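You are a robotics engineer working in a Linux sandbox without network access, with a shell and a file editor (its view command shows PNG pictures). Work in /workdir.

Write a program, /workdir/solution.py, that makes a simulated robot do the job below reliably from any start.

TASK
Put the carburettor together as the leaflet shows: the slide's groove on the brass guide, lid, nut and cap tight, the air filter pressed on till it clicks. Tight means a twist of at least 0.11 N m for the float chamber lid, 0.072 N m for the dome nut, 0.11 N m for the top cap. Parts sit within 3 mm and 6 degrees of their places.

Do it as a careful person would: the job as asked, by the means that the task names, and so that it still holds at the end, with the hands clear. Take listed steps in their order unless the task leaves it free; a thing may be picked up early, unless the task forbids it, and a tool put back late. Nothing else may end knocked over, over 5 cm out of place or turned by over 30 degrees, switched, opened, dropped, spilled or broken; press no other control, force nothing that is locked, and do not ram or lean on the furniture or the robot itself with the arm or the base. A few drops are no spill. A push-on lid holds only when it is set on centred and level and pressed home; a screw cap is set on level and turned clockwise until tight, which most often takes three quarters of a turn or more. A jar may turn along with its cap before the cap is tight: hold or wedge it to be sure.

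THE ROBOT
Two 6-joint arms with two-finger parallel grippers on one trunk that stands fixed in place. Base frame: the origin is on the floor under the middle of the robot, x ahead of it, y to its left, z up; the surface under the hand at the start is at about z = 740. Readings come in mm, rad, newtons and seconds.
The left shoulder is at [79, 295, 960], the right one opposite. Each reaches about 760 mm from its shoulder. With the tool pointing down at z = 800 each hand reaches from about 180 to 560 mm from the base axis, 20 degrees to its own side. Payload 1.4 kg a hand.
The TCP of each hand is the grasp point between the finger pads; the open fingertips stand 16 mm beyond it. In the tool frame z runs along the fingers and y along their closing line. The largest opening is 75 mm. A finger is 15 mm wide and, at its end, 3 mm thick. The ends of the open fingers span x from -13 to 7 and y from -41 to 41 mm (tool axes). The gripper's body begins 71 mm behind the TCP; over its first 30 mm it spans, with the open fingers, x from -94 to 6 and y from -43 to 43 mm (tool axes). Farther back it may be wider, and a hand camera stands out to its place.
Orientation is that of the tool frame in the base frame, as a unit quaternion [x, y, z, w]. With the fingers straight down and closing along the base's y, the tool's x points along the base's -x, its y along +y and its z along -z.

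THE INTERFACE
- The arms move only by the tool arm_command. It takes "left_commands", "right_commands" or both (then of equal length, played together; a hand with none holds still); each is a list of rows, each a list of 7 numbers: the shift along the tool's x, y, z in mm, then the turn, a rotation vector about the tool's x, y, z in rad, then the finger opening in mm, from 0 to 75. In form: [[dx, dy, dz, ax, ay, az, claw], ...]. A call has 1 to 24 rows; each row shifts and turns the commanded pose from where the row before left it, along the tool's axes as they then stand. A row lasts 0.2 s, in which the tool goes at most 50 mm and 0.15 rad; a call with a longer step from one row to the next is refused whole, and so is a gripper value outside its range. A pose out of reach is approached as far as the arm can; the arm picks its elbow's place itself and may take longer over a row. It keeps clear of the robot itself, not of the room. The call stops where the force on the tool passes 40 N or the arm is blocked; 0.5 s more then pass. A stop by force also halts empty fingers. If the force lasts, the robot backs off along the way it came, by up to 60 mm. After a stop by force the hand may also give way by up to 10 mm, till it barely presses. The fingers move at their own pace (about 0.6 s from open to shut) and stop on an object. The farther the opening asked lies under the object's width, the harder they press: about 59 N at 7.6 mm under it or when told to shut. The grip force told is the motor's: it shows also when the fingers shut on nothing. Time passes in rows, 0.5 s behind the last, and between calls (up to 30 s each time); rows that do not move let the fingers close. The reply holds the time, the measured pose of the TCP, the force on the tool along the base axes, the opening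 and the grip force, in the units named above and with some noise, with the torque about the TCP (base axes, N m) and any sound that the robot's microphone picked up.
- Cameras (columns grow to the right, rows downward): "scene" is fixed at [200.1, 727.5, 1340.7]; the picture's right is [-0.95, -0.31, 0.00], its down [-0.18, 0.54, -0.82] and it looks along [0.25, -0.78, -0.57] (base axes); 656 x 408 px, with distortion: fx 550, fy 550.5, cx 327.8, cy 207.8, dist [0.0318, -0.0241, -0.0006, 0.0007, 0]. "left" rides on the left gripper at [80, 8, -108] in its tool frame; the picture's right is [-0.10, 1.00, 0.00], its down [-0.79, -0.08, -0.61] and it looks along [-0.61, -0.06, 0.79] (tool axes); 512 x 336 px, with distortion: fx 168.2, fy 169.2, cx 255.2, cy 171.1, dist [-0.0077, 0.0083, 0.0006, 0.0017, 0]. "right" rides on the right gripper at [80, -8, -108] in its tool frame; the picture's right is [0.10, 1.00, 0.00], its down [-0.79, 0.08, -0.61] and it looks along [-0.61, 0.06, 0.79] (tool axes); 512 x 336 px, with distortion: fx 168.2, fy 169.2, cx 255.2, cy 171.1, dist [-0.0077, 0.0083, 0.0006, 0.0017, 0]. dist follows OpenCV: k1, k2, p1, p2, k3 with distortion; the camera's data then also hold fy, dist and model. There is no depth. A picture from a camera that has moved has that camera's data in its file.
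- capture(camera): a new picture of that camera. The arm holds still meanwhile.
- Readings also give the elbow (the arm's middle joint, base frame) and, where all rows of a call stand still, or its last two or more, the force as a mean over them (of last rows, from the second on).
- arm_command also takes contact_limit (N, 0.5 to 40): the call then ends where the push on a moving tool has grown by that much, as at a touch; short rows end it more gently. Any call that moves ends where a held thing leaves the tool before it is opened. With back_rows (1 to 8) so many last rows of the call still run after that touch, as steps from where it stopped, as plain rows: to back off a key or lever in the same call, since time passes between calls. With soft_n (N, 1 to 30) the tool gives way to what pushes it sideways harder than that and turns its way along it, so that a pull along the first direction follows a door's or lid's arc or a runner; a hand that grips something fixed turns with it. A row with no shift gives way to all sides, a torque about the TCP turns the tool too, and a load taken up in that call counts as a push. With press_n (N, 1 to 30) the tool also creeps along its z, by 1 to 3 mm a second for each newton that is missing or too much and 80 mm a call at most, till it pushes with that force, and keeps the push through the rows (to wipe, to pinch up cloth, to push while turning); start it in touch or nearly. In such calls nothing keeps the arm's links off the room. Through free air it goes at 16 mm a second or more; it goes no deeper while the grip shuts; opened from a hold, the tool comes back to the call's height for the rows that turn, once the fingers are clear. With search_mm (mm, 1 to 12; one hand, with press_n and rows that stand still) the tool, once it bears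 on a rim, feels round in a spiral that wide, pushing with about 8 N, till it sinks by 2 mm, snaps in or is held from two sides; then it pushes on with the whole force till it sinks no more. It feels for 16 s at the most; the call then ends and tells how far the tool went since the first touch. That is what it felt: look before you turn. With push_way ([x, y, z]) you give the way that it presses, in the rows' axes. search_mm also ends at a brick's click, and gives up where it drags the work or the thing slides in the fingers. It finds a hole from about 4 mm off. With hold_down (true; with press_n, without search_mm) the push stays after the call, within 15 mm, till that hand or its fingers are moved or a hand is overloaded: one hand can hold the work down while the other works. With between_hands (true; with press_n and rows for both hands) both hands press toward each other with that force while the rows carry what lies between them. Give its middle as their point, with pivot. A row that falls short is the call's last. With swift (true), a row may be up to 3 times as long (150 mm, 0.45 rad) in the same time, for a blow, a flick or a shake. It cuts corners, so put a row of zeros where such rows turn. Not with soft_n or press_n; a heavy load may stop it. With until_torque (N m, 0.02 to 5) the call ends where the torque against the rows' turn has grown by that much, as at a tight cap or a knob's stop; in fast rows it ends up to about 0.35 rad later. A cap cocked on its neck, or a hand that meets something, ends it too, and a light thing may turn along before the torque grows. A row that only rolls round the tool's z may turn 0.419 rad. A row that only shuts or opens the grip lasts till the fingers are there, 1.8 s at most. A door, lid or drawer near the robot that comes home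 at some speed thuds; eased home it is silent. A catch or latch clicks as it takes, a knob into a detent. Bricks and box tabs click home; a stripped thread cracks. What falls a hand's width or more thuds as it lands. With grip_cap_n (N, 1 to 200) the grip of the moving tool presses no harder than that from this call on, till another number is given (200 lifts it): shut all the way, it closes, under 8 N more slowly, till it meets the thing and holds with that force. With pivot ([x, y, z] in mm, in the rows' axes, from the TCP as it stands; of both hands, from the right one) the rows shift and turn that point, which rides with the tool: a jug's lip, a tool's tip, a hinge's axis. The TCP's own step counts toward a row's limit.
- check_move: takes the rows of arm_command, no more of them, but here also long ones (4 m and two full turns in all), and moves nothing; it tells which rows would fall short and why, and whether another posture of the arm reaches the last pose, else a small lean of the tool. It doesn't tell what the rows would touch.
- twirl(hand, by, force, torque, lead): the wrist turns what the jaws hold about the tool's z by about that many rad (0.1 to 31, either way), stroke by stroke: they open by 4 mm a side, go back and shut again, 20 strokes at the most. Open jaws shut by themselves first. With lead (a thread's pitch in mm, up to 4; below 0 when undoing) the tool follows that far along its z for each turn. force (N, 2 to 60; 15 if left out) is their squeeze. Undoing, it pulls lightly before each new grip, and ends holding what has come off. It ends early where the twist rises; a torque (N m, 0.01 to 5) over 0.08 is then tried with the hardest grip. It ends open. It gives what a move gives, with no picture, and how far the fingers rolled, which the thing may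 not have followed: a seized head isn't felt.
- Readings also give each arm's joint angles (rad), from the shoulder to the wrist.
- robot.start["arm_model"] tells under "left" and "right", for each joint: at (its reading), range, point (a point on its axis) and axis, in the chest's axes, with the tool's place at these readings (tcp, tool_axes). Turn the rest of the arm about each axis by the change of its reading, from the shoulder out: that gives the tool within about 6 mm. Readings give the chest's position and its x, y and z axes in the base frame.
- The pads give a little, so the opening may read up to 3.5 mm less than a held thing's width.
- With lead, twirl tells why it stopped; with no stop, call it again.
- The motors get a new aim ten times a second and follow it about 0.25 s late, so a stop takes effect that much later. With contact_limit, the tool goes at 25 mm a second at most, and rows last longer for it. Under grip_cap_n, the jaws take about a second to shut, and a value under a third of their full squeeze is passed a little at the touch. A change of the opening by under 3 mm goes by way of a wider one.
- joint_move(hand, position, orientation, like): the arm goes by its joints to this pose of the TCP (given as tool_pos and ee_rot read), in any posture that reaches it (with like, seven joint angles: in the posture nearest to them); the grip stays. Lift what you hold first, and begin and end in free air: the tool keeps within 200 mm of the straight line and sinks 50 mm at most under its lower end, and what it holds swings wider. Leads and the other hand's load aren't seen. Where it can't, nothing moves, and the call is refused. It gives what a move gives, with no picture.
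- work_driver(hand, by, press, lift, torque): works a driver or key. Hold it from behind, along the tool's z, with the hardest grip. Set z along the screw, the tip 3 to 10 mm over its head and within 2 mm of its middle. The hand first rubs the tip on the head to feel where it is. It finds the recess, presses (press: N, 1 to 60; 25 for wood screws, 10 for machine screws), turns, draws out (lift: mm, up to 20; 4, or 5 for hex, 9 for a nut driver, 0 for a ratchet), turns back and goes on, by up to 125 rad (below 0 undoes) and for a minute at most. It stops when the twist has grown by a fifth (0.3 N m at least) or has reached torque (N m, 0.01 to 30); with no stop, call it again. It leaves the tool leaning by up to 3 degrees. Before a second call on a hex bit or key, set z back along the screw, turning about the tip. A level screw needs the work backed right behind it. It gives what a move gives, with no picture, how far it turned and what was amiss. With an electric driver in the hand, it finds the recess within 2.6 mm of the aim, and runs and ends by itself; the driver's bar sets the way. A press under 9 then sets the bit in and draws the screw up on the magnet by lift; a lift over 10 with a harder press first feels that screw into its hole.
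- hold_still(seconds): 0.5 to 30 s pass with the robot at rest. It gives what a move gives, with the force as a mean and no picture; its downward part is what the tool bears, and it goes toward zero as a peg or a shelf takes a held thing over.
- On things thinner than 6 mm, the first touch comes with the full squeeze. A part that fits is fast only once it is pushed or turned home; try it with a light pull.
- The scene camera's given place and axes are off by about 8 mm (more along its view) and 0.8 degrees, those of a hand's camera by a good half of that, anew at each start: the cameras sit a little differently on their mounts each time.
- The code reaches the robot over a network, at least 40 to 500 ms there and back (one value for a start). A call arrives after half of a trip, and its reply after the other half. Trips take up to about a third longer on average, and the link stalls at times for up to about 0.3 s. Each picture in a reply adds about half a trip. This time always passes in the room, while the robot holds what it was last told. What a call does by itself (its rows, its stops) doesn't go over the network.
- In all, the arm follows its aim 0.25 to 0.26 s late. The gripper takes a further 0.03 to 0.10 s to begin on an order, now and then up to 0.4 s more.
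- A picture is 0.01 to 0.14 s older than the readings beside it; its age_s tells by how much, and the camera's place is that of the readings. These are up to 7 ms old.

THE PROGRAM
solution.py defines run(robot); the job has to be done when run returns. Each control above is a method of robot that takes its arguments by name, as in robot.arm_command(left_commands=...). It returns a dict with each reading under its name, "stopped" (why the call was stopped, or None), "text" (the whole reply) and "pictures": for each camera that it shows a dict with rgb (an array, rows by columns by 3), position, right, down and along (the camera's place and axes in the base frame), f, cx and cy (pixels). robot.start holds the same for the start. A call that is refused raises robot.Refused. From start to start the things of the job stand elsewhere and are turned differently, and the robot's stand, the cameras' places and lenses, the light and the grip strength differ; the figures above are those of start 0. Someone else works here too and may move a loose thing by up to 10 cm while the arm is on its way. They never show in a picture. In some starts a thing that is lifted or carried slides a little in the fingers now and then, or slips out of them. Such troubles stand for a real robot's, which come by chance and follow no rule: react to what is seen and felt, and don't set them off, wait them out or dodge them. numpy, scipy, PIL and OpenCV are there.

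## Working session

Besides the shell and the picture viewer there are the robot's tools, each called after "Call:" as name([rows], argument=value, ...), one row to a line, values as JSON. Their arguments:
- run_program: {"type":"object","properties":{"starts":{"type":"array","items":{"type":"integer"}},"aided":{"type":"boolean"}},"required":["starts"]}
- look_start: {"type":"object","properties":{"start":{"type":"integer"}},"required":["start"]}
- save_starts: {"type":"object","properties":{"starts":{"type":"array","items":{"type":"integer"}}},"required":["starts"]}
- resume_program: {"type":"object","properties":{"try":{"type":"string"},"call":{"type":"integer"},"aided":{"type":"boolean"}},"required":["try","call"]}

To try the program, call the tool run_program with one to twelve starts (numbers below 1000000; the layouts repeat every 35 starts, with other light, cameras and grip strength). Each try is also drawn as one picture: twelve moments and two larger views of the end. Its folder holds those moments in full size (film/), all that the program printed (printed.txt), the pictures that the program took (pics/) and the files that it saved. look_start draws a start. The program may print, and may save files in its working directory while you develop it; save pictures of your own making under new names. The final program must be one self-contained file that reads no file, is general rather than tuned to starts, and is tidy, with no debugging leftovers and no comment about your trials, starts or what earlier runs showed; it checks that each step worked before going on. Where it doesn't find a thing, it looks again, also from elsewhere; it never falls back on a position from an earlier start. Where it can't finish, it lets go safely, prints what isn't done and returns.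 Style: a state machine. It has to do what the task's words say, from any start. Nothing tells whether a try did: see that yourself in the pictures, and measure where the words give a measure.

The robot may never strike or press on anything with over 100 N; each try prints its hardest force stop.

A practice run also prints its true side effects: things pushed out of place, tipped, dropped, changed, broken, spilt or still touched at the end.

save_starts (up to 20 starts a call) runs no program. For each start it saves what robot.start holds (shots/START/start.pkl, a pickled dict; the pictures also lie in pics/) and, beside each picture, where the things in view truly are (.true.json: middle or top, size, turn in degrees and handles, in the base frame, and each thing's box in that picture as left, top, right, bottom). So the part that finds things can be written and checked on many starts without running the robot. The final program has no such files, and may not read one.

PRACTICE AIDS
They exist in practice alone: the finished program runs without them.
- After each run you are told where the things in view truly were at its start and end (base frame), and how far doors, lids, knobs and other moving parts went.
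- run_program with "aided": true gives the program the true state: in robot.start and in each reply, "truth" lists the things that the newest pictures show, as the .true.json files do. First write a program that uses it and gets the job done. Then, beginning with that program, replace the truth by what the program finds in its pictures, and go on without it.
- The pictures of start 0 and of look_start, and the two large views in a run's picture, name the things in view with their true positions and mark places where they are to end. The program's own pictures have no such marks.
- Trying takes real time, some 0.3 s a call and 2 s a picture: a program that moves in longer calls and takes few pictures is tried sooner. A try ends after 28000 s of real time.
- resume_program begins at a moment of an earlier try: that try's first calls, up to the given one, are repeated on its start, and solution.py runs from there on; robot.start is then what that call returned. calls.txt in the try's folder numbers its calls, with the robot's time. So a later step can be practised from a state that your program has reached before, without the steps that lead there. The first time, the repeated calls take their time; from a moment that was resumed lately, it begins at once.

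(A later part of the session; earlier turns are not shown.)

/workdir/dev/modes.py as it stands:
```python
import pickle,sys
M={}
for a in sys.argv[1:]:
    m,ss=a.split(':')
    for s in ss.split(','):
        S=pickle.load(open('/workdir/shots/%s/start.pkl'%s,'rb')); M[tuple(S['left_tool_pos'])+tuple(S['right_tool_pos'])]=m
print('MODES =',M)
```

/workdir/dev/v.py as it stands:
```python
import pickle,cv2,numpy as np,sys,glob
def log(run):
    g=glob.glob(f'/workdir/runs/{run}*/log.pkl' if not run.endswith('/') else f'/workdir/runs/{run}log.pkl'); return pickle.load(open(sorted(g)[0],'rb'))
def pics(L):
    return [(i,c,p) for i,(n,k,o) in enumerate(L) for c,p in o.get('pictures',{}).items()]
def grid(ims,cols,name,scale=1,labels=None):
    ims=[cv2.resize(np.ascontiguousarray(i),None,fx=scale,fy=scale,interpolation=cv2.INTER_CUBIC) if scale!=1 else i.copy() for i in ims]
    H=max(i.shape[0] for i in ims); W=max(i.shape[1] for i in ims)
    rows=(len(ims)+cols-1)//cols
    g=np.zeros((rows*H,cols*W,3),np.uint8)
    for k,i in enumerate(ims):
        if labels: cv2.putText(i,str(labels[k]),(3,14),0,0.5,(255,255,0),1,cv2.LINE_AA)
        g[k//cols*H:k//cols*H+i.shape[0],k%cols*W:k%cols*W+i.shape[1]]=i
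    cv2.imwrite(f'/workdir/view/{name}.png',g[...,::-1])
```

```bash
cd /workdir; wc -l dev/src/*.py; ls runs | tail -5; cat mk.sh
```

```text
   121 dev/src/00_head.py
   445 dev/src/10_arm.py
   258 dev/src/20_view.py
   215 dev/src/30_shape.py
   238 dev/src/40_parts.py
   369 dev/src/50_bench.py
   322 dev/src/60_plan.py
   645 dev/src/70_job.py
  2613 total
039_start49
039_start50
039_start51
039_start52
039_start54
#!/bin/bash
# mk.sh [checkpoint] [mode:starts ...]: development build
cd /workdir; cat dev/src/*.py dev/devlog.py dev/devtest.py > solution.py; echo "RESUME = '$1'" >> solution.py; shift; python dev/modes.py "$@" >> solution.py; python -m py_compile solution.py && rm -rf __pycache__
```

```bash
cd /workdir/dev; cat src/60_plan.py
```

```text
# ---------------------------------------------------------------- planning

PAD = np.array([0, 0, 10.0])                 # where the pads bear, in the tool frame
YAWS = np.arange(24) * 15 * DEG
LEANS = np.array([0, 20, -20, 35, 50]) * DEG     # leaning reaches farther; the filter is held at the last
LEAN_COSTS = np.array([0, 0.4, 0.7, 0.9, 1.6])
SPOUT_COSTS = np.tile([0, 0.5] + [np.inf] * 9 + [0.5], 2)     # by yaw: the fingers keep off the union's spout
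LYING_COSTS = np.tile([0] + [np.inf] * 11, 2)                 # and they take a toppled part across its axis
SPARE = 24.0                                 # how much wider than a part the fingers come down
STROKE_SPARE = 14.0                          # how much wider they go back between two strokes
OWN_SIDE = 215.0                             # how far a hand may cross the middle: the other arm is parked there
PUSH_GAP = 20.0                              # between the filter's seat and the place from which it is aimed

# The body's footprint as discs (x, y, radius), and the hand that holds it by the engine end of its tube.
FOOTPRINT = np.array([(0, 0, 25), (CHAMBER, 0, 22), (0, 22, 18), (0, -22, 18)])
BRACE = Pose([0, 23.7, 28], tool_axes(-90 * DEG, 40 * DEG)) @ Pose(-PAD)
BRACE_OPENING, BRACE_RUN = 42.0, 55.0


def grasps(height, lean):
    """Poses of the tool for each of YAWS, in the frame of a part that is gripped at a height."""
    R = tool_axes(YAWS, lean)
    return Pose(UP * max(height, 2 + 6 * np.cos(lean) + 7 * abs(np.sin(lean))) - R @ PAD, R)


PUSH_GRASP = grasps(FILTER.grip, LEANS[-1])[0]


@dataclass
class Station:
    """A pose of a tool, and the height over it from which the arm may swing away."""
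    arm: Arm
    pose: Pose
    hover: float


@dataclass
class Stroke:
    """Where a hand starts to turn a part, in the frame of that part's seat, and how far it can go."""
    arm: Arm
    grasp: Pose
    span: float
    hover: float


@dataclass
class Errand:
    """A part, where it is gripped, and the place on the mat that it goes to (None: onto the body)."""
    part: Part
    grasp: Station
    spot: Pose = None


class Planner:
    """Chooses arms, grasps and spots for one part. Costs are tables by arm, lean and yaw.

    without: a thing that is thought away; reserved: points over which the mat is to stay free."""

    def __init__(self, bench, part, without=None, reserved=np.zeros((0, 3))):
        self.bench, self.part, self.reserved = bench, part, reserved
        self.relief, self.bare = bench.relief(part, without), Relief(bench.ground, [])
        self.width, self.grip = bench.handle(part)
        self.grasps = [grasps(self.grip, lean) for lean in LEANS]
        self.yaw_costs = SPOUT_COSTS if part is UNION else LYING_COSTS if part.righted else 0

    def space(self, *but):
        """How far each cell of the mat lies from its edge and from the things on it."""
        free = (self.bench.relief(*but).widened[Relief.TIGHT] < TABLE + 1) & self.bench.mat
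        free[Plan.cells(self.reserved)] = False
        return Plan.inside(free)

    def rate(self, arm, tools, opening, carried=None, least_hover=None):
        """The cost of each pose of the tool and the hover that it needs; carried is the load's skin there."""
        costs, hovers = arm.effort(tools), np.zeros(len(tools.p))
        live = np.flatnonzero(np.isfinite(costs))
        points = tools[live](hand_skin(opening))
        tight, fair, wide = (self.relief.gap(points, margin) < 0 for margin in Relief.MARGINS)
        astray = (points[..., 1] * np.sign(arm.base[1])).min(1) < -OWN_SIDE
        off_stand = arm.stand_gap(arm.postures(tools[live]), opening) - self.bench.stand_margin
        costs[live] += np.where(tight | astray | (off_stand < 0), np.inf,
                                0.8 * fair + 0.3 * wide + 0.1 * np.maximum(20 - off_stand, 0))
        if least_hover is not None:
            hovers[live] = np.maximum(self.relief.hover(points), max(least_hover, self.relief.hover(carried)))
            costs = costs + arm.effort(tools.raised(hovers)) / 2
        return costs, hovers

    def standings(self, arm, place, holds):
        """Rates holding the part at a place on the bench; nothing should hide it there from the hand's camera."""
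        tools, foot = place @ holds, place.p + self.grip / 3 * UP
        costs, hovers = self.rate(arm, tools, min(self.width + SPARE, 75), place(self.bench.shape(self.part).skin), 45)
        sight_lines = foot + np.linspace(0.15, 0.8, 20)[:, None] * (tools([arm.mount.p]) - foot)
        return costs + 6 * (self.relief.gap(sight_lines, Relief.TIGHT) < 0), hovers

    def spans(self, arm, body, holds):
        """The cost of starting a clockwise stroke at each yaw, and the stroke's greatest length."""
        tools = body @ self.part.seat @ holds
        costs = self.rate(arm, tools, self.width + STROKE_SPARE)[0]
        for yaw in np.flatnonzero(np.isfinite(costs)):      # pressing takes the aim far down, toward the stand
            q = arm.postures(tools[yaw])
            if arm.stand_gap((q + arm.strain(q, -UP * self.part.press))[None], self.width)[0] < 15:
                costs[yaw] = np.inf
        stretch = np.cumsum([np.roll(costs, back) for back in range(9)], 0)
        steps = np.maximum(np.isfinite(stretch).sum(0) - 1, 0)
        mean = stretch[steps, np.arange(len(costs))] / (steps + 1)
        return np.where(steps >= 3, mean + 0.15 * (8 - steps), np.inf), steps * YAWS[1]

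    def fittings(self, arm, body, holds):
        """Rates holding the part as deep in the body as the hand takes it."""
        part = self.part
        foot = body @ part.at_height(part.mouth - part.depth)
        costs, hovers = self.rate(arm, foot @ holds, self.width + STROKE_SPARE, foot(part.shape.skin), part.depth + 25)
        return costs + (self.spans(arm, body, holds)[0] if part.thread else 0), hovers

    def table(self, rating, *arguments):
        """Costs and hovers of a rating for both arms and all grasps."""
        rated = np.array([[rating(arm, *arguments, holds) for holds in self.grasps] for arm in self.bench.arms])
        return rated[:, :, 0] + LEAN_COSTS[:, None] + self.yaw_costs, rated[:, :, 1]

    def fit_costs(self, body):
        """What fitting costs with each grasp; a toppled part needs one that leaves room to swing it up."""
        costs = np.full((2, len(LEANS), len(YAWS)), np.inf)
        if self.part.righted:
            costs[:, LEANS.argmin(), 0] = costs[:, LEANS.argmax(), len(YAWS) // 2] = 0
        elif self.part is FILTER:
            costs[:, -1] = [[self.push_cost(arm, body)] for arm in self.bench.arms]
        else:
            leans = 1 if self.part.thread else 2
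            costs[:, :leans] = self.table(self.fittings, body)[0][:, :leans]
        return costs

    # -- where the body has to stand

    def push_efforts(self, arm, bodies):
        other, waiting = self.bench.other(arm), bodies @ FILTER.seat @ PUSH_GRASP.raised(PUSH_GAP)
        return (arm.effort(bodies @ FILTER.seat @ PUSH_GRASP) + arm.effort(waiting.raised(40))
                + other.effort(bodies @ BRACE) + other.effort(bodies @ BRACE @ Pose([0, 0, -BRACE_RUN])))

    def push_cost(self, arm, body):
        """The cost of pushing the filter on with one arm while the other holds the body."""
        other, effort = self.bench.other(arm), self.push_efforts(arm, body)
        if np.isinf(effort):
            return np.inf
        pushing, bracing = body @ FILTER.seat @ PUSH_GRASP, body @ BRACE
        gap = gap_between(arm, arm.postures(pushing), other, other.postures(bracing))
        points = np.vstack([pushing(hand_skin(75)), bracing(hand_skin(BRACE_OPENING))])
        off_stand = min(hand.stand_gap(hand.postures(pose[None]), 75)[0] for hand, pose in
                        ((arm, pushing @ Pose([0, 0, -50])), (other, bracing @ Pose([0, 0, -BRACE_RUN]))))
        clear = self.bare.gap(points, Relief.WIDE) > 0 and off_stand > self.bench.stand_margin + 10
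        return effort + 0.02 * max(60 - gap, 0) if clear and gap > 20 else np.inf

    def work_efforts(self, step, bodies):
        """How awkward this step and the next ones are with the body at each of the places."""
        if step is FILTER:
            return np.min([self.push_efforts(arm, bodies) for arm in self.bench.arms], 0)
        efforts = []
        for arm in self.bench.arms:
            outward = np.arctan2(*(bodies.p - arm.base).T[1::-1])
            tools = [Pose(bodies([[x, 0, 150]])[:, 0], tool_axes(outward)) for x in (0, CHAMBER)]
            if step in (FLOAT, LID):
                tools += [bodies @ LID.seat @ grasps(LID.grip + 40, 0)[yaw] for yaw in (9, 15)]
            efforts.append(sum(arm.effort(tool) for tool in tools))
        return np.min(efforts, 0) + 0.2 * np.minimum(np.max(efforts, 0), 5)

    def room_for(self, step, bodies, space):
        """How far the body stays from other things, also when it turns along at the end of the next thread."""
        screwed = [part for part in STEPS[STEPS.index(step):] if part.thread][:1]
        discs = [FOOTPRINT * [1, 1, 0]]
        for part in screwed:
            discs += [part.seat.p + (discs[0] - part.seat.p) @ about_z(angle * DEG) for angle in (25, 50)]
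        return (space[Plan.cells(bodies(np.vstack(discs)))] - np.tile(FOOTPRINT[:, 2], len(discs))).min(-1)

    def work_cost(self, body):
        costs = self.fit_costs(body)
        return costs.min() - 0.5 if self.part is FILTER else costs[:, 0].min()

    def workable(self):
        """Whether the part can be fitted with the body where it stands."""
        body = self.bench.places[BODY]
        roomy = not self.part.thread or self.room_for(self.part, body, self.space(BODY, self.part)) > 0
        return roomy and self.work_cost(body) < 3.5

    # -- errands

    def picks(self):
        place = self.bench.places[self.part]
        costs, hovers = self.table(self.standings, place)
        own = Relief(self.bench.ground, [(self.bench.shape(self.part), place)])
        for lean, holds in enumerate(self.grasps):
            costs[:, lean, own.gap((place @ holds)(hand_skin(self.width + 20)), Relief.TIGHT) < 0] = np.inf
        return costs, hovers

    def chained(self, costs, then):
        """The cost of each grasp with what follows it; a round part may be turned at will in between."""
        return costs + (then if self.part.keyed else then.min(2, keepdims=True))

    def station(self, place, costs, hovers):
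        """The cheapest grasp of the part at a place."""
        arm, lean, yaw = best = np.unravel_index(costs.argmin(), costs.shape)
        return Station(self.bench.arms[arm], place @ self.grasps[lean][yaw], hovers[best])

    def errand(self, costs, hovers, spot=None):
        return Errand(self.part, self.station(self.bench.places[self.part], costs, hovers), spot)

    def free_spots(self):
        """Places on the mat with room for the part, the handiest first."""
        spots = np.array([(x, y, TABLE) for x in range(240, 560, 20) for y in range(-200, 201, 20)], float)
        spots = spots[self.space(self.part)[Plan.cells(spots)] > self.bench.shape(self.part).radius + 14]
        return [Pose(spot) for spot in sorted(spots, key=lambda spot: np.hypot(spot[0] - 370, 0.7 * spot[1]))]

    def part_errand(self, aside=False):
        """Takes the part to the body, or first to a spot from which that can be done, or only aside."""
        picks, hovers = self.picks()
        fits = np.zeros(picks.shape) if aside else self.fit_costs(self.bench.places[BODY])
        direct = self.chained(picks, fits) + (np.inf if aside else 0)
        options = [(direct.min() - 3, direct, None)] if np.isfinite(direct.min()) else []
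        for spot in self.free_spots() if direct.min() > 4 and np.isfinite(picks.min()) else []:
            there, best = self.table(self.standings, spot)[0], (np.inf, None, None)
            for steps, yaw in enumerate(YAWS if self.part.keyed else [0.0]):
                turned = np.roll(there, -steps, 2)
                first = self.chained(picks, turned)
                total = first.min() + self.chained(turned, fits).min()
                best = min(best, (total, first, spot @ Pose(R=about_z(yaw))), key=lambda option: option[0])
            options += [best] if np.isfinite(best[0]) else []
            if len(options) >= 10:
                break
        if not options:
            return None
        _, costs, spot = min(options, key=lambda option: option[0])
        return self.errand(costs, hovers, spot)

    def body_errand(self, step):
        """Takes the body to where a step can be done, or at least nearer to the middle."""
        picks, hovers = self.picks()
        picks[:, -1] += 5
        centres = np.array([(x, y, TABLE) for x in range(290, 500, 10) for y in range(-180, 181, 10)], float)
        bodies = turned_places(centres, YAWS)
        room = self.room_for(step, bodies, self.space(BODY))
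        bodies, room = bodies[room > 5], room[room > 5]
        carry = np.min([picks[i, lean, yaw] + arm.effort(bodies @ self.grasps[lean][yaw].raised(45))
                        for i, arm in enumerate(self.bench.arms) for lean, yaw in np.argwhere(np.isfinite(picks[i]))]
                       + [np.full(len(room), np.inf)], 0)
        off_middle = np.hypot(bodies.p[:, 0] - 390, bodies.p[:, 1]) / 100
        efforts, worker = self.work_efforts(step, bodies), Planner(self.bench, step, without=BODY)
        ranks = np.minimum(efforts, 20 + 5 * off_middle) + 0.3 * off_middle + carry / 3 + 2 / room
        for index in np.argsort(ranks)[:np.isfinite(ranks).sum()]:
            body = bodies[index]
            if efforts[index] < 20 and worker.work_cost(body) > 3:
                continue
            costs = self.chained(picks, self.table(self.standings, body)[0])
            if np.isfinite(costs.min()):
                return self.errand(costs, hovers, body)
        return None

    def clearing_errand(self):
        """Takes away a thing that keeps the hands from the part."""
        places = self.bench.places
        for other in sorted(places, key=lambda other: length(places[other].p - places[self.part].p))[1:]:
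            costs, hovers = Planner(self.bench, self.part, without=other).picks()
            if np.isfinite(costs.min()):
                hand = self.station(places[self.part], costs, hovers).pose(hand_skin(75))
                planner = Planner(self.bench, other, reserved=hand[hand[:, 2] < TABLE + 110])
                step = self.part.twin if self.part.righted else self.part
                errand = planner.body_errand(step) if other is BODY else planner.part_errand(aside=True)
                if errand:
                    return errand
        return None

    def next_errand(self):
        """The errand that brings the part nearer to its seat."""
        if self.part.righted or self.workable():
            errand = self.part_errand() or self.clearing_errand()
        else:
            errand = Planner(self.bench, BODY).body_errand(self.part)
        if not errand:
            raise Trouble(f"no arm can bring the {self.part.name} and the body together")
        return errand

    def stroke(self, arm=None):
        """The best way to turn the part on its thread, or the way from where an arm's hand is."""
        body = self.bench.places[BODY]
        costs, hovers = self.table(self.fittings, body)
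        index, yaw = np.unravel_index(costs[:, 0].argmin(), costs[:, 0].shape)
        if arm:
            index = self.bench.arms.index(arm)
            yaw = round((arm.pose.yaw + np.pi - body.yaw) / YAWS[1]) % len(YAWS)
        arm = self.bench.arms[index]
        span = self.spans(arm, body, self.grasps[0])[1][yaw]
        return Stroke(arm, self.grasps[0][yaw], max(span, 2 * YAWS[1]), hovers[index, 0, yaw])

    def regrasp(self):
        """The station for gripping the part where it sits on the body."""
        place = self.bench.places[BODY] @ self.bench.fitted[self.part]
        costs, hovers = self.table(self.standings, place)
        costs[:, 2:] = np.inf
        return self.station(place, costs, hovers) if np.isfinite(costs.min()) else None

    def viewpoint(self, used):
        """The station from which a hand's camera best faces the part's front, but not by a used heading."""
        place = self.bench.places[self.part]
        tools = place @ grasps(self.part.shape.height + 25, 0) @ Pose([40, 0, 0])
        tools = tools.raised(np.maximum(self.relief.hover(tools(hand_skin(75))), 0))
        costs = np.array([self.rate(arm, tools, 75)[0] for arm in self.bench.arms]) + 2 * np.cos(YAWS)
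        for station in used:
            costs[:, tools.R[:, :, 0] @ station.pose.R[:, 0] > 0.8] = np.inf
        arm, yaw = best = np.unravel_index(costs.argmin(), costs.shape)
        return Station(self.bench.arms[arm], tools[yaw], 0) if np.isfinite(costs[best]) else None

    # -- with the part in a hand

    def delivery(self, load, spot=None, any_turn=False):
        """The station that puts a held part on a spot or into the body, or None."""
        holds = turned_by(load.hold.inverse(), YAWS, np.zeros(3))
        if spot is None:
            place = self.bench.places[BODY] @ self.part.at_height(self.part.mouth - self.part.depth)
            costs, hovers = self.fittings(load.arm, self.bench.places[BODY], holds.raised(3))
        else:
            place = spot
            costs, hovers = self.standings(load.arm, spot, holds.raised(6))
            if self.relief.gap(spot.raised(3)(self.bench.shape(self.part).skin), Relief.TIGHT) < 0:
                return None
        best = 0 if self.part.keyed and not any_turn else costs.argmin()
        return Station(load.arm, place @ holds[best], hovers[best]) if np.isfinite(costs[best]) else None
```

```bash
cd /workdir/dev; cat src/10_arm.py
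```

```text
# ---------------------------------------------------------------- the hand's shape

class Block:
    """A convex piece of the hand."""

    def __init__(self, corners):
        self.corners = np.array(corners, float)
        hull = ConvexHull(self.corners)
        self.planes = np.unique(hull.equations.round(6), axis=0)
        faces = []
        for face in self.corners[hull.simplices]:
            count = int(np.linalg.norm(face - np.roll(face, 1, 0), axis=1).max() / 4) + 1
            shares = [(i, j, count - i - j) for i in range(count + 1) for j in range(count + 1 - i)]
            faces.append(np.array(shares) @ face / count)
        points = np.vstack(faces)
        self.skin = np.vstack([self.corners, points[np.unique(points // 9, axis=0, return_index=True)[1]]])

    def heights(self, points):
        return points @ self.planes[:, :3].T + self.planes[:, 3]

    def hides(self, points, eye, margin):
        start, end = self.heights(points) - margin, self.heights(eye) - margin
        crossing = start / np.where(np.abs(start - end) < 1e-9, 1e-9, start - end)
        enter = np.where(start > 0, np.where(end < 0, crossing, 2), 0).max(1)
        return enter < np.where((end > 0) & (start <= 0), crossing, 1).min(1)


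def box(xs, ys, zs):
    return Block([(x, y, z) for x in xs for y in ys for z in zs])


# A finger in slices of (z, its far edge's x, its thickness), from the pad's face outward.
FINGER_SLICES = [(16, -4, 3), (3, -15, 5), (-57, -71, 26)]
FINGERS = {side: [Block([(x, side * y, z) for z, far, thick in pair for x in (7, far) for y in (0, thick)])
                  for pair in zip(FINGER_SLICES, FINGER_SLICES[1:])] for side in (-1, 1)}
PALM = [box((-94, 7), (-45, 45), (-101, -57)), box((-78, -10), (-34, 34), (-200, -101))]
CAMERA = Block([(x, y, z) for x, z in ((0, -110), (0, -150), (72, -92), (98, -108), (112, -135), (80, -155))
                for y in (-30, 30)])


def hand_blocks(opening):
    """The blocks of fingers and palm, each with its shift in the tool frame."""
    fingers = [(block, np.array([0, side * opening / 2, 0])) for side in FINGERS for block in FINGERS[side]]
    return fingers + [(block, np.zeros(3)) for block in PALM]


class Hand:
    """A hand at one place and opening."""

    def __init__(self, pose, opening):
        self.pose, self.blocks = pose, hand_blocks(opening)
        self.to_tool = pose.inverse()

    def hides(self, points, eye, margin=1.2):
        points, eye = self.to_tool(points), self.to_tool(eye)
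        return np.any([block.hides(points - at, eye - at, margin) for block, at in self.blocks], 0)


def hand_skin(opening):
    return np.vstack([block.skin + at for block, at in hand_blocks(opening) + [(CAMERA, 0)]])


# ---------------------------------------------------------------- the arms

STAND_FRONT, STAND_TOP, COLUMN = 150.0, 848.0, 45.0     # the robot's own stand, and the radius of an arm's foot


class Link:
    """The robot's controls; keeps the newest readings and listens."""

    def __init__(self, robot):
        self.robot = robot
        self.readings = robot.start
        self.clicked = False        # whether a catch has been heard to take, and not to let go since
        self.arms = []

    def move(self, **arguments):
        """Sends rows; returns why they were cut short, if they were. That leaves both arms' aims unknown."""
        reply = self.call("arm_command", **arguments)
        fault = reply["stopped"] or next((reply[key] for key in reply if "reach" in key), None)
        for arm in self.arms if fault else []:
            arm.regain_aim()
        return fault

    def call(self, name, **arguments):
        reply = getattr(self.robot, name)(**arguments)
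        if "left_tool_pos" in reply:
            self.readings = reply
        for sound in re.findall("snap|click|pop", str(reply.get("heard"))):
            self.clicked = sound != "pop"
        return reply


class Arm:
    """One arm, steered joint by joint: each motor's aim leads by what friction holds back."""

    JOINTS = [0, 1, 3, 4, 5, 6]
    STIFFNESS = np.array([80.0, 80.0, 80.0, 10.0, 10.0, 10.0])            # N m per rad
    FRICTION = np.array([11.0, 29.0, 17.0, 23.0, 24.0, 15.0]) / 1000      # rad of lag, play included
    PLAY = np.array([3.6, 2.0, 0.0, 1.5, 3.0, 0.0]) / 1000                # rad that a link lags its motor
    SCATTER = np.array([3.0, 3.5, 5.0, 3.5, 3.0, 3.5]) / 1000             # rad by which a joint misses
    BIAS_GAIN = np.array([0.15, 0.3, 0.5, 0.3, 0.15, 0.15])
    FRICTION_GAIN = np.array([0.2, 0.35, 0.15, 0.25, 0.3, 0.3])

    def __init__(self, link, side):
        self.link, self.side = link, side
        link.arms.append(self)
        start = link.readings
        model = start["arm_model"][side]
        chest = Pose(start["chest position"], np.array(start["chest axes"]).T)
        self.zero = np.array(model["at"])[self.JOINTS]
        self.range = np.array(model["range"])[self.JOINTS]
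        self.points = chest(np.array(model["point"])[self.JOINTS])
        self.axes = unit(np.array(model["axis"])[self.JOINTS] @ chest.R.T)
        axes = Rotation.from_matrix(np.array(model["tool_axes"]).T).as_matrix()
        self.tool_at_zero = chest @ Pose(model["tcp"], axes)
        self.base = self.points[0]
        self.measure_links()
        self.seen_mount = self.tool_at_zero.inverse() @ given_pose(start["pictures"][side])
        self.cast = grey_of_gripper(start["pictures"][side])
        self.errors = np.zeros(15)          # joint offsets, the camera's step off its mount, the base's shift
        self.drift = Pose()                 # what the newest picture adds to the calibrated model
        self.aim = self.zero.copy()
        self.claw = 75.0
        self.bias = np.zeros(6)
        self.friction = self.FRICTION.copy()
        self.burden = 0.0                   # N that the hand carries

    # -- kinematics

    def measure_links(self):
        """Finds the links as complex numbers in the arm's upright plane, and which way each joint counts."""
        wrist = self.points[5] + self.axes[5] * (self.axes[5] @ (self.points[4] - self.points[5]))
        self.wrist = self.tool_at_zero.inverse()(wrist)
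        flatten = about_z(heading(wrist - self.base)) @ [1, 0, 1j]
        self.links = np.diff(np.vstack([self.points[:4], wrist]), axis=0) @ flatten
        self.bends_at_zero = self.bends(self.tool_at_zero)
        self.senses = np.sign(self.bends(self.chain(self.zero + 0.05)[0]) - self.bends_at_zero)

    def bends(self, poses):
        """The angles between the links for poses of the tool, in closed form."""
        wrist = poses.p + poses.R @ self.wrist - self.base
        way = np.arctan2(wrist[..., 1], wrist[..., 0])
        R = about_z(-way) @ poses.R
        pitch = np.arctan2(R[..., 0, 2], -R[..., 2, 2])
        shoulder, upper, fore, last = self.links
        span = np.hypot(wrist[..., 0], wrist[..., 1]) + 1j * (wrist[..., 2] + abs(last) * np.exp(1j * pitch)) - shoulder
        cosine = (abs(upper) ** 2 + abs(span) ** 2 - abs(fore) ** 2) / (2 * abs(upper) * abs(span))
        upper_pitch = np.angle(span) + np.arccos(np.clip(cosine, -1, 1))
        fore_pitch = np.angle(span - abs(upper) * np.exp(1j * upper_pitch))
        hinge = -np.cos(pitch)[..., None] * R[..., 0, :] - np.sin(pitch)[..., None] * R[..., 2, :]
        return np.stack([way, upper_pitch, fore_pitch - upper_pitch, pitch - fore_pitch,
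                         np.arcsin(R[..., 1, 2]), np.arctan2(hinge[..., 1], hinge[..., 0])], -1)

    def chain(self, q):
        """The tool's pose at these joint angles, and each joint's point and axis."""
        R, p = np.eye(3), np.zeros(3)
        points, axes = np.empty((6, 3)), np.empty((6, 3))
        for j in range(6):
            points[j], axes[j] = R @ self.points[j] + p, R @ self.axes[j]
            R = R @ turn(self.axes[j] * (q[j] - self.zero[j]))
            p = points[j] - R @ self.points[j]
        return Pose(p, R) @ self.tool_at_zero, points, axes

    def jacobian(self, q, point=None):
        tool, points, axes = self.chain(q)
        at = tool.p if point is None else point
        return tool, np.vstack([np.cross(axes, at - points).T, LEVER * axes.T])

    def postures(self, poses):
        """The readings at which the tool truly is at a pose, or at each of many."""
        poses = (self.drift.inverse() @ poses).shifted(-self.errors[12:])
        return self.zero + self.senses * (self.bends(poses) - self.bends_at_zero) - self.offsets

    @property
    def offsets(self):
        return self.errors[:6] / LEVER

    @property
    def mount(self):
        return self.seen_mount.stepped(self.errors[6:12])

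    def model_tool(self, q):
        return self.chain(q + self.offsets)[0].shifted(self.errors[12:])

    def model_camera(self, q):
        return self.model_tool(q) @ self.mount

    def pose_at(self, q):
        """Where the tool truly is when the joints read q."""
        return self.drift @ self.model_tool(q)

    def solve(self, pose):
        """The exact readings for a pose."""
        q = self.postures(pose)
        if self.room(q) < 0:
            raise Trouble("a pose is out of reach")
        J = self.drift.R @ self.jacobian(q + self.offsets)[1].reshape(2, 3, 6)
        return q + np.linalg.solve(J.reshape(6, 6), self.pose_at(q).step_to(pose))

    def room(self, q):
        """How far the joints are from their ends and the elbow from stretching out."""
        return np.minimum(np.minimum(q - self.range[:, 0], self.range[:, 1] - q).min(-1), q[..., 2] - 0.45)

    def effort(self, poses):
        """How awkward poses are for the arm; endless where it has no room left."""
        q = self.postures(poses)
        room = self.room(q)
        effort = 0.1 * q[..., 5] ** 2 + 0.3 * (q[..., 4] - np.pi / 2) ** 2 + np.maximum(1.2 - q[..., 2], 0)
        return np.where(room > 0.06, effort + 4 * np.maximum(0.2 - room, 0), np.inf)

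    def stand_gap(self, q, opening):
        """How far the hand stays from the robot's stand as the robot itself reckons it, for rows of readings."""
        tools = self.tool_at_zero
        for j in reversed(range(6)):
            R = Rotation.from_rotvec(np.outer(q[:, j] - self.zero[j], self.axes[j])).as_matrix()
            tools = Pose(self.points[j] - R @ self.points[j], R) @ tools
        points = tools(hand_skin(opening))
        ahead, above = points[..., 0] - STAND_FRONT, points[..., 2] - STAND_TOP
        gaps = np.where((ahead > 0) & (above > 0), np.hypot(ahead, above), np.maximum(ahead, above))
        return np.minimum(gaps, np.linalg.norm((points - self.base)[..., :2], axis=-1) - COLUMN).min(-1)

    def lifted(self, q, angle):
        """A low posture with the shoulder raised by an angle and the hand kept upright as far as it goes."""
        angle = angle * np.clip((TABLE + 230 - self.pose_at(q).p[2]) / 100, 0, 1)
        return np.minimum(q + angle * np.array([0, -1, 0, 1, 0, 0]), np.maximum(self.range[:, 1] - 0.05, q))

    def bulk(self, q):
        """Balls (centre and radius) that hold the forearm and the hand."""
        tool, points, _ = self.chain(q)
        hand = tool([(-44, 0, -165), (-44, 0, -85), (70, 0, -125), (-12, 0, -25)])
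        return np.vstack([np.linspace(points[2], points[3], 4), hand]), np.array([50, 50, 50, 70, 60, 62, 50, 42])

    # -- readings

    def reading(self, name):
        return self.link.readings[self.side + "_" + name]

    @property
    def motors(self):
        """The joint readings, sharpened with the finer reading of the tool's place."""
        q = np.array(self.reading("joint angles"))[self.JOINTS]
        tool, J = self.jacobian(q)
        J = J[:3]
        return q + J.T @ np.linalg.solve(J @ J.T + 1e4 * np.eye(3), self.reading("tool_pos") - tool.p)

    @property
    def q(self):
        """The joint angles behind the gears' play."""
        motors = self.motors
        return motors - self.PLAY * np.clip((self.aim - motors - self.bias) / (0.5 * self.FRICTION), -1, 1)

    @property
    def pose(self):
        return self.pose_at(self.q)

    @property
    def opening(self):
        return float(self.reading("opening"))

    # -- moving

    def rows_to(self, aims, claw):
        """Rows that take the motors' aim through the given joint angles."""
        rows, here, last = [], self.chain(self.aim)[0], self.aim
        for aim in aims:
            size = np.abs(here.step_to(self.chain(aim)[0]))
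            count = int(max(length(size[:3]) / 40, length(size[3:]) / LEVER / 0.13)) + 1
            for i in range(1, count + 1):
                there = self.chain(last + (aim - last) * i / count)[0]
                step = here.inverse() @ there
                rows.append([*step.p.tolist(), *turn_vector(step.R).tolist(), float(claw)])
                here = there
            last = aim
        return rows

    def play(self, aims, claw=None, **options):
        self.claw = self.claw if claw is None else claw
        aims = [np.clip(aim, self.range[:, 0] + 0.01, self.range[:, 1] - 0.01) for aim in aims]
        rows = self.rows_to(aims, self.claw)
        self.aim = aims[-1]
        for i in range(0, len(rows), 24):
            fault = self.link.move(**{self.side + "_commands": rows[i:i + 24]}, **options)
            if fault:
                raise Trouble(f"the arm stopped: {fault}")

    def regain_aim(self):
        """Gives the motors a known aim again, where they stand."""
        self.aim = self.motors
        tool = self.chain(self.aim)[0]
        try:
            self.link.call("joint_move", hand=self.side, position=tool.p.tolist(),
                           orientation=Rotation.from_matrix(tool.R).as_quat().tolist(),
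                           like=np.insert(self.aim, 2, 0.0).tolist())
        except self.link.robot.Refused:
            pass

    def lead(self, q, way):
        """How far the aims must lie beyond q for the joints to move that way."""
        return self.bias + way * self.friction + self.strain(q, UP * self.burden)

    def strain(self, q, force, point=None):
        """How far the aims must lie beyond q for the tool to push with a force at a point."""
        point = None if point is None else self.drift.inverse()(point) - self.errors[12:]
        return self.jacobian(q + self.offsets, point)[1][:3].T @ force / 1000 / self.STIFFNESS

    def push(self, path, forces, point):
        """Moves along a path of angles while the tool pushes with the forces at a point."""
        aims, held, way = [], self.q, np.zeros(6)
        for i, (q, force) in enumerate(zip(path, forces)):
            ahead = path[min(i + 1, len(path) - 1)] - held
            way = np.clip(0.5 * way + ahead / 0.008, -1, 1)
            aims.append(q + self.lead(q, 0.8 * way) + self.strain(q, force, point))
            held = q
        self.play(aims + aims[-1:])

    def relax(self):
        """Puts the aims where the joints are, so that the arm pushes on nothing."""
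        aim = self.q + self.lead(self.q, 0)
        self.play([(self.aim + aim) / 2, aim])

    def follow(self, path, claw=None, free=True):
        """Moves the joints along a path of angles, the aim leading each joint the way it goes.

        In free air it also learns how far the aims have to lead."""
        held = since = self.q
        aim, way, aims = self.aim, np.zeros(6), []
        for i, q in enumerate(path):
            ahead = path[min(i + 2, len(path) - 1)] - held
            new = np.where(np.abs(ahead) > 0.003, np.sign(ahead), way)
            if i == 0:
                aims.append(np.where(new != 0, held + self.lead(held, 0.8 * new), aim))
            since, way = np.where(new != way, held, since), new
            held = np.where((q - held) * way > 0, q, held)
            aim = np.where(way != 0, held + self.lead(held, way), aim)
            aims.append(aim)
        self.play(aims + aims[-1:], claw)
        if free:
            self.learn(way, (self.q - since) * way > 0.006, np.abs(held - since) > 0.006)

    def learn(self, way, slid, should_slide):
        """Joints that slid show how far they lag behind the aim; those that stuck, how far at least."""
        surprise = self.aim - self.q - self.lead(self.q, way)
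        if np.abs(surprise * slid).max() > 0.045:
            note('   aim lost', surprise * 1000) #dev
            return self.regain_aim()
        surprise = np.where(slid | should_slide, np.clip(surprise, -0.015, 0.015), 0)
        self.bias = np.clip(self.bias + self.BIAS_GAIN * surprise, -0.03, 0.03)
        self.friction = np.clip(self.friction + self.FRICTION_GAIN * surprise * way,
                                0.4 * self.FRICTION, 2 * self.FRICTION)

    def glide(self, goal, pace=6.0, free=True):
        """Moves the tool in a straight line, by pace mm a row."""
        here = self.pose
        step = here.step_to(goal)
        count = int(max(length(step[:3]), 1.3 * length(step[3:])) / pace) + 1
        self.follow([self.solve(here.stepped(step * (i + 1) / count)) for i in range(count)], free=free)

    def unbend(self):
        """Takes joints that have come too near their ends back into their range."""
        q = self.q
        if self.room(q) < 0.03:
            inside = np.clip(q, np.maximum(self.range[:, 0] + 0.05, [-9, -9, 0.5, -9, -9, -9]), self.range[:, 1] - 0.05)
            self.follow(list(np.linspace(q, inside, 4)[1:]), free=False)

    def edge(self, goal, point, joints):
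        """Moves a point of the tool a short way toward its goal with some joints; the others stay put."""
        q = self.q
        J = self.jacobian(q + self.offsets, self.chain(q + self.offsets)[0](point))[1][:, joints]
        weights = np.array([1, 1, 1, 0.2, 0.2, 0.2])
        step = np.zeros(6)
        step[joints] = np.linalg.lstsq(J * weights[:, None], np.r_[self.miss(goal, point), 0, 0, 0], rcond=None)[0]
        count = int(length(self.miss(goal, point)) / 2) + 1
        self.follow(list(np.linspace(q, q + step, count + 1)[1:]), free=False)

    def arc(self, centre, angle):
        """Joint angles that take the tool round an upright axis, as far as the arm reaches."""
        poses = turned_by(self.pose, np.linspace(0, angle, int(abs(angle) / 0.11) + 2)[1:], centre)
        reachable = np.cumprod(self.room(self.postures(poses)) > 0.01).sum()
        return [self.solve(pose) for pose in poses[:max(reachable, 1)]]

    def lower(self, depth):
        """Lowers the tool straight down, but not far against a hindrance; returns the depth that is missing."""
        start, asked, sunk = self.pose, 0.0, 0.0
        while sunk < depth - 0.7 and asked < sunk + 7:
            asked = max(asked, sunk) + np.clip(depth + 0.5 - max(asked, sunk), 2.5, 4)
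            self.glide(start.raised(-asked), 2.5, free=False)
            sunk = start.p[2] - self.pose.p[2]
        return depth - sunk

    def miss(self, goal, point=(0, 0, 0)):
        """The shift that takes a point of the tool to where it is at goal."""
        return goal(point) - self.pose(point)

    def trim(self, goal, allowed, point=(0, 0, 0), spare=None, tries=8):
        """Nudges single joints till a point of the tool is at its goal.

        allowed: the miss that may remain along and about the base axes (mm and degrees).
        spare: a joint that will take up its share of the miss later, which may be 3 mm."""
        scale = np.array(allowed, float) * [1, 1, 1, DEG * LEVER, DEG * LEVER, DEG * LEVER]
        for attempt in range(tries + 1):
            q, pose = self.q, self.pose
            miss = np.r_[self.miss(goal, point), pose.step_to(goal)[3:]]
            J = self.jacobian(q + self.offsets, self.chain(q + self.offsets)[0](point))[1]
            weights = np.diag(1 / scale)
            if spare is not None:
                way = J[:, spare] / length(J[:3, spare])
                share = way * [1, 1, 1, 0, 0, 0]
                weights = np.vstack([weights @ (np.eye(6) - np.outer(way, share)), share / 3])
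            miss, J = weights @ miss, weights @ J
            there = np.abs(miss).max() < 1 + 0.1 * attempt
            if there or attempt == tries:
                return there
            best = (np.inf, None)
            for choice in np.mgrid[(slice(2),) * 6].reshape(6, -1).T[1:].astype(bool):
                A, step = J[:, choice], np.zeros(6)
                step[choice] = np.linalg.solve(A.T @ A + 20 * np.eye(choice.sum()), A.T @ miss)
                noise = ((A * self.SCATTER[choice]) ** 2).sum()
                cost = ((miss - J @ step) ** 4).sum() ** 0.5 + 0.4 * noise + 0.02 * choice.sum()
                best = min(best, (cost, step), key=lambda option: option[0])
            self.nudge(best[1])

    def nudge(self, step):
        """Turns joints by small angles; a step too small to break a joint loose starts with one back."""
        goal, small = self.q + step, (step != 0) & (np.abs(step) < 0.008)
        if small.any():
            self.follow([np.where(small, goal + 0.014 * np.sign(self.jacobian(goal)[1][2] + 1e-9), self.q)] * 2)
        count = int(np.abs(step).max() / 0.04) + 2
        self.follow(list(np.linspace(self.q, np.where(step != 0, goal, self.q), count + 1)[1:]))

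    def grip(self, claw, **options):
        self.play([self.aim] * 2, claw, **options)

    def holds(self, width):
        return width - 4.5 < self.opening < width + 3


def play_together(plans):
    """Sends each arm its aims, in one call; returns why that was cut short, if it was."""
    rows = {arm.side + "_commands": arm.rows_to(aims, arm.claw) for arm, aims in plans.items()}
    for arm, aims in plans.items():
        arm.aim = aims[-1]
    return arm.link.move(**rows)
```

```bash
cd /workdir/dev; cat t63.py; cat off.py | head -70
```

```text
from off import *
for run,n in (('039_start51',1010),('039_start39',1028)):
    J=ck(run,n); B=J.bench; pl=Planner(B,BODY); print(run,{p.name:P.p[:2].round() for p,P in B.places.items()},J.body.yaw/DEG,B.stand_margin)
    centres = np.array([(x, y, TABLE) for x in range(290, 500, 10) for y in range(-180, 181, 10)], float)
    bodies = turned_places(centres, YAWS); room = pl.room_for(FILTER, bodies, pl.space(BODY)); bodies=bodies[room>5]
    e=pl.work_efforts(FILTER,bodies); print(len(e),(e<20).sum(),e.min()); W=Planner(B,FILTER,without=BODY); picks,_=pl.picks()
    for i in np.argsort(e)[:4]:
        b=bodies[i]; print('  ',b.p[:2],round(b.yaw/DEG),e[i],W.work_cost(b),pl.chained(picks,pl.table(pl.standings,b)[0]).min())
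        for arm in B.arms:
            if np.isfinite(W.push_efforts(arm,b)):
                other=B.other(arm); pushing, bracing = b @ FILTER.seat @ PUSH_GRASP, b @ BRACE
                print('      ',arm.side,W.bare.gap(np.vstack([pushing(hand_skin(75)), bracing(hand_skin(BRACE_OPENING))]),16),gap_between(arm, arm.postures(pushing), other, other.postures(bracing)))
    im=np.dstack([B.mat*120,np.clip((B.ground-TABLE)*5,0,255),(B.ground>TABLE+1)*200]).astype(np.uint8); cv2.imwrite('/workdir/view/%s.png'%run[-2:],im)
cv2.imwrite('/workdir/view/a.png',np.hstack([cv2.imread('/workdir/view/%d.png'%i) for i in (51,39)]))
import sys,glob,pickle,json,time; sys.path.insert(0,'/workdir/dev')
from v import grid,log,pics
for f in sorted(glob.glob('/workdir/dev/src/*.py')): exec(compile(open(f).read(),f,'exec'))
np.set_printoptions(precision=2, suppress=True, linewidth=170)
SURV=[0,1,9,13,16,17,19,20,21,23,31,33]
def truth(s):
    T={}
    for f in glob.glob(f'/workdir/shots/{s%35}/pics/*.true.json'):
        for t in json.load(open(f))['things']: T[t['name'].split()[-1]]=t
    return T
class FakeRobot:
    def __init__(s,L): s.start=L[0][2]
def load_views(L,sides=('left','right')):
    link=Link(FakeRobot(L)); arms={s:Arm(link,s) for s in sides}; cast={s:grey_of_gripper(L[0][2]['pictures'][s]) for s in arms}; V=[]
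    for i,(n,k,o) in enumerate(L):
        if 'left_tool_pos' in o: link.readings=o
        if 'aim' in o: arms[[x[:-9] for x in k if x.endswith('_commands')][0]].aim=o['aim']
        if n=='capture' and k['camera'] in arms:
            a=arms[k['camera']]; v=View(o['pictures'][a.side],a); v.i=i; V.append(v)
    return list(arms.values()),V
def show(v): return np.clip(255*(v.rgb/255)**.75,0,255).astype(np.uint8)
def upright(v,X,half=30,px=8):
    X=np.array(X,float); a=X-v.pose.p; d=length(a); a/=d; r=unit(np.cross(a,UP)); dn=np.cross(a,r)
    u,w=np.meshgrid(np.arange(-half*px,half*px)/px,np.arange(-half*px,half*px)/px)
    uv=v.project(X+u[...,None]*r+w[...,None]*dn).astype(np.float32)
    im=cv2.remap(show(v),uv,None,cv2.INTER_CUBIC)
    def pr(P):
        Y=np.array(P)-v.pose.p; return np.stack([Y@r,Y@dn],-1)/(Y@a)[...,None]*d*px+half*px
    return im,pr
def draw(im,pts,col=(0,255,255),r=12):
    for p in np.reshape(pts,(-1,2)):
        if np.isfinite(p).all() and np.abs(p).max()<1e4: cv2.circle(im,tuple(int(v) for v in np.round(p*16)),r,col,-1,cv2.LINE_AA,4)
def tpose(n,t): return standing(*t['centre'][:2],t['yaw']*DEG)@Pose({'body':[21,-4,0],'union':[7,0,0]}.get(n,[0,0,0]))
def near(V,X,n):
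    ok=[v for v in V if v.shows(np.array([X],float))[0]]
    return sorted(ok,key=lambda v:length(v.pose.p-X))[:n]
def overlay(v,things,X,half=30,px=6):
    im,pr=upright(v,X,half,px)
    for shape,pose in things: draw(im,pr(pose(seen_edges(v,shape,pose)[0])))
    return im
def survey(s):
    arms,V=load_views(log('007_start%d/'%s)); A,poses=pickle.load(open('/workdir/dev/cal%d.pkl'%s,'rb'))
    for a,(e,m) in zip(arms,A): a.errors=e; a.seen_mount=Pose(*m)
    V=[v for v in V if v.i in poses]
    for v in V: v.pose=Pose(*poses[v.i])
    return arms,V
def true_places(s): return {n:Pose(*p) for n,p in pickle.load(open('/workdir/dev/places%d.pkl'%s,'rb')).items()}
def note(*a): pass
DEBUG=None
def bench_for(s,arms=None,V=None):
    if arms is None: arms,V=survey(s)
    B=Bench.__new__(Bench); B.link=arms[0].link; B.arms=arms; B.map=None; B.load=None; B.fitted={}; B.assembly=BODY.shape; B.stand_margin=20
    B.mat,B.ground=map_ground(V); PL=true_places(s); B.places={p:PL[p.name] for p in BY_LOOKS}; return B

def records(run):
    f=open('/workdir/runs/%s/views.pkl'%run,'rb'); R=[]
    while True:
        try: R.append(pickle.load(f))
        except EOFError: return R
PART={p.name:p for p in BY_LOOKS+[p.twin for p in BY_LOOKS if p.twin]}
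class FakeArm:
    def __init__(s,r): s.side=r['side']; s.q=r['q']; s.opening=r['opening']; s.mount=Pose(*r['mount']); s.cast=r['cast']; s.pose=Pose(*r['pose'])@s.mount.inverse()
import functools,os
@functools.lru_cache(None)
def picmap(run):
    d='/workdir/runs/%s/'%run; ns=sorted(r['n'] for r in records(run))
    fs=sorted((f[:-4] for f in os.listdir(d+'pics') if f.endswith('.png') and not f.startswith('000') and 'scene' not in f),key=lambda f:int(f.split('_')[0]))
    calls=[int(l.split()[0]) for l in open(d+'calls.txt') if l.split()[-1]=='capture']
    if len(calls)==len(fs): return dict(zip(calls,[d+'pics/'+f for f in fs]))
    return dict(zip(ns[::-1],[d+'pics/'+f for f in fs[::-1]]))
```

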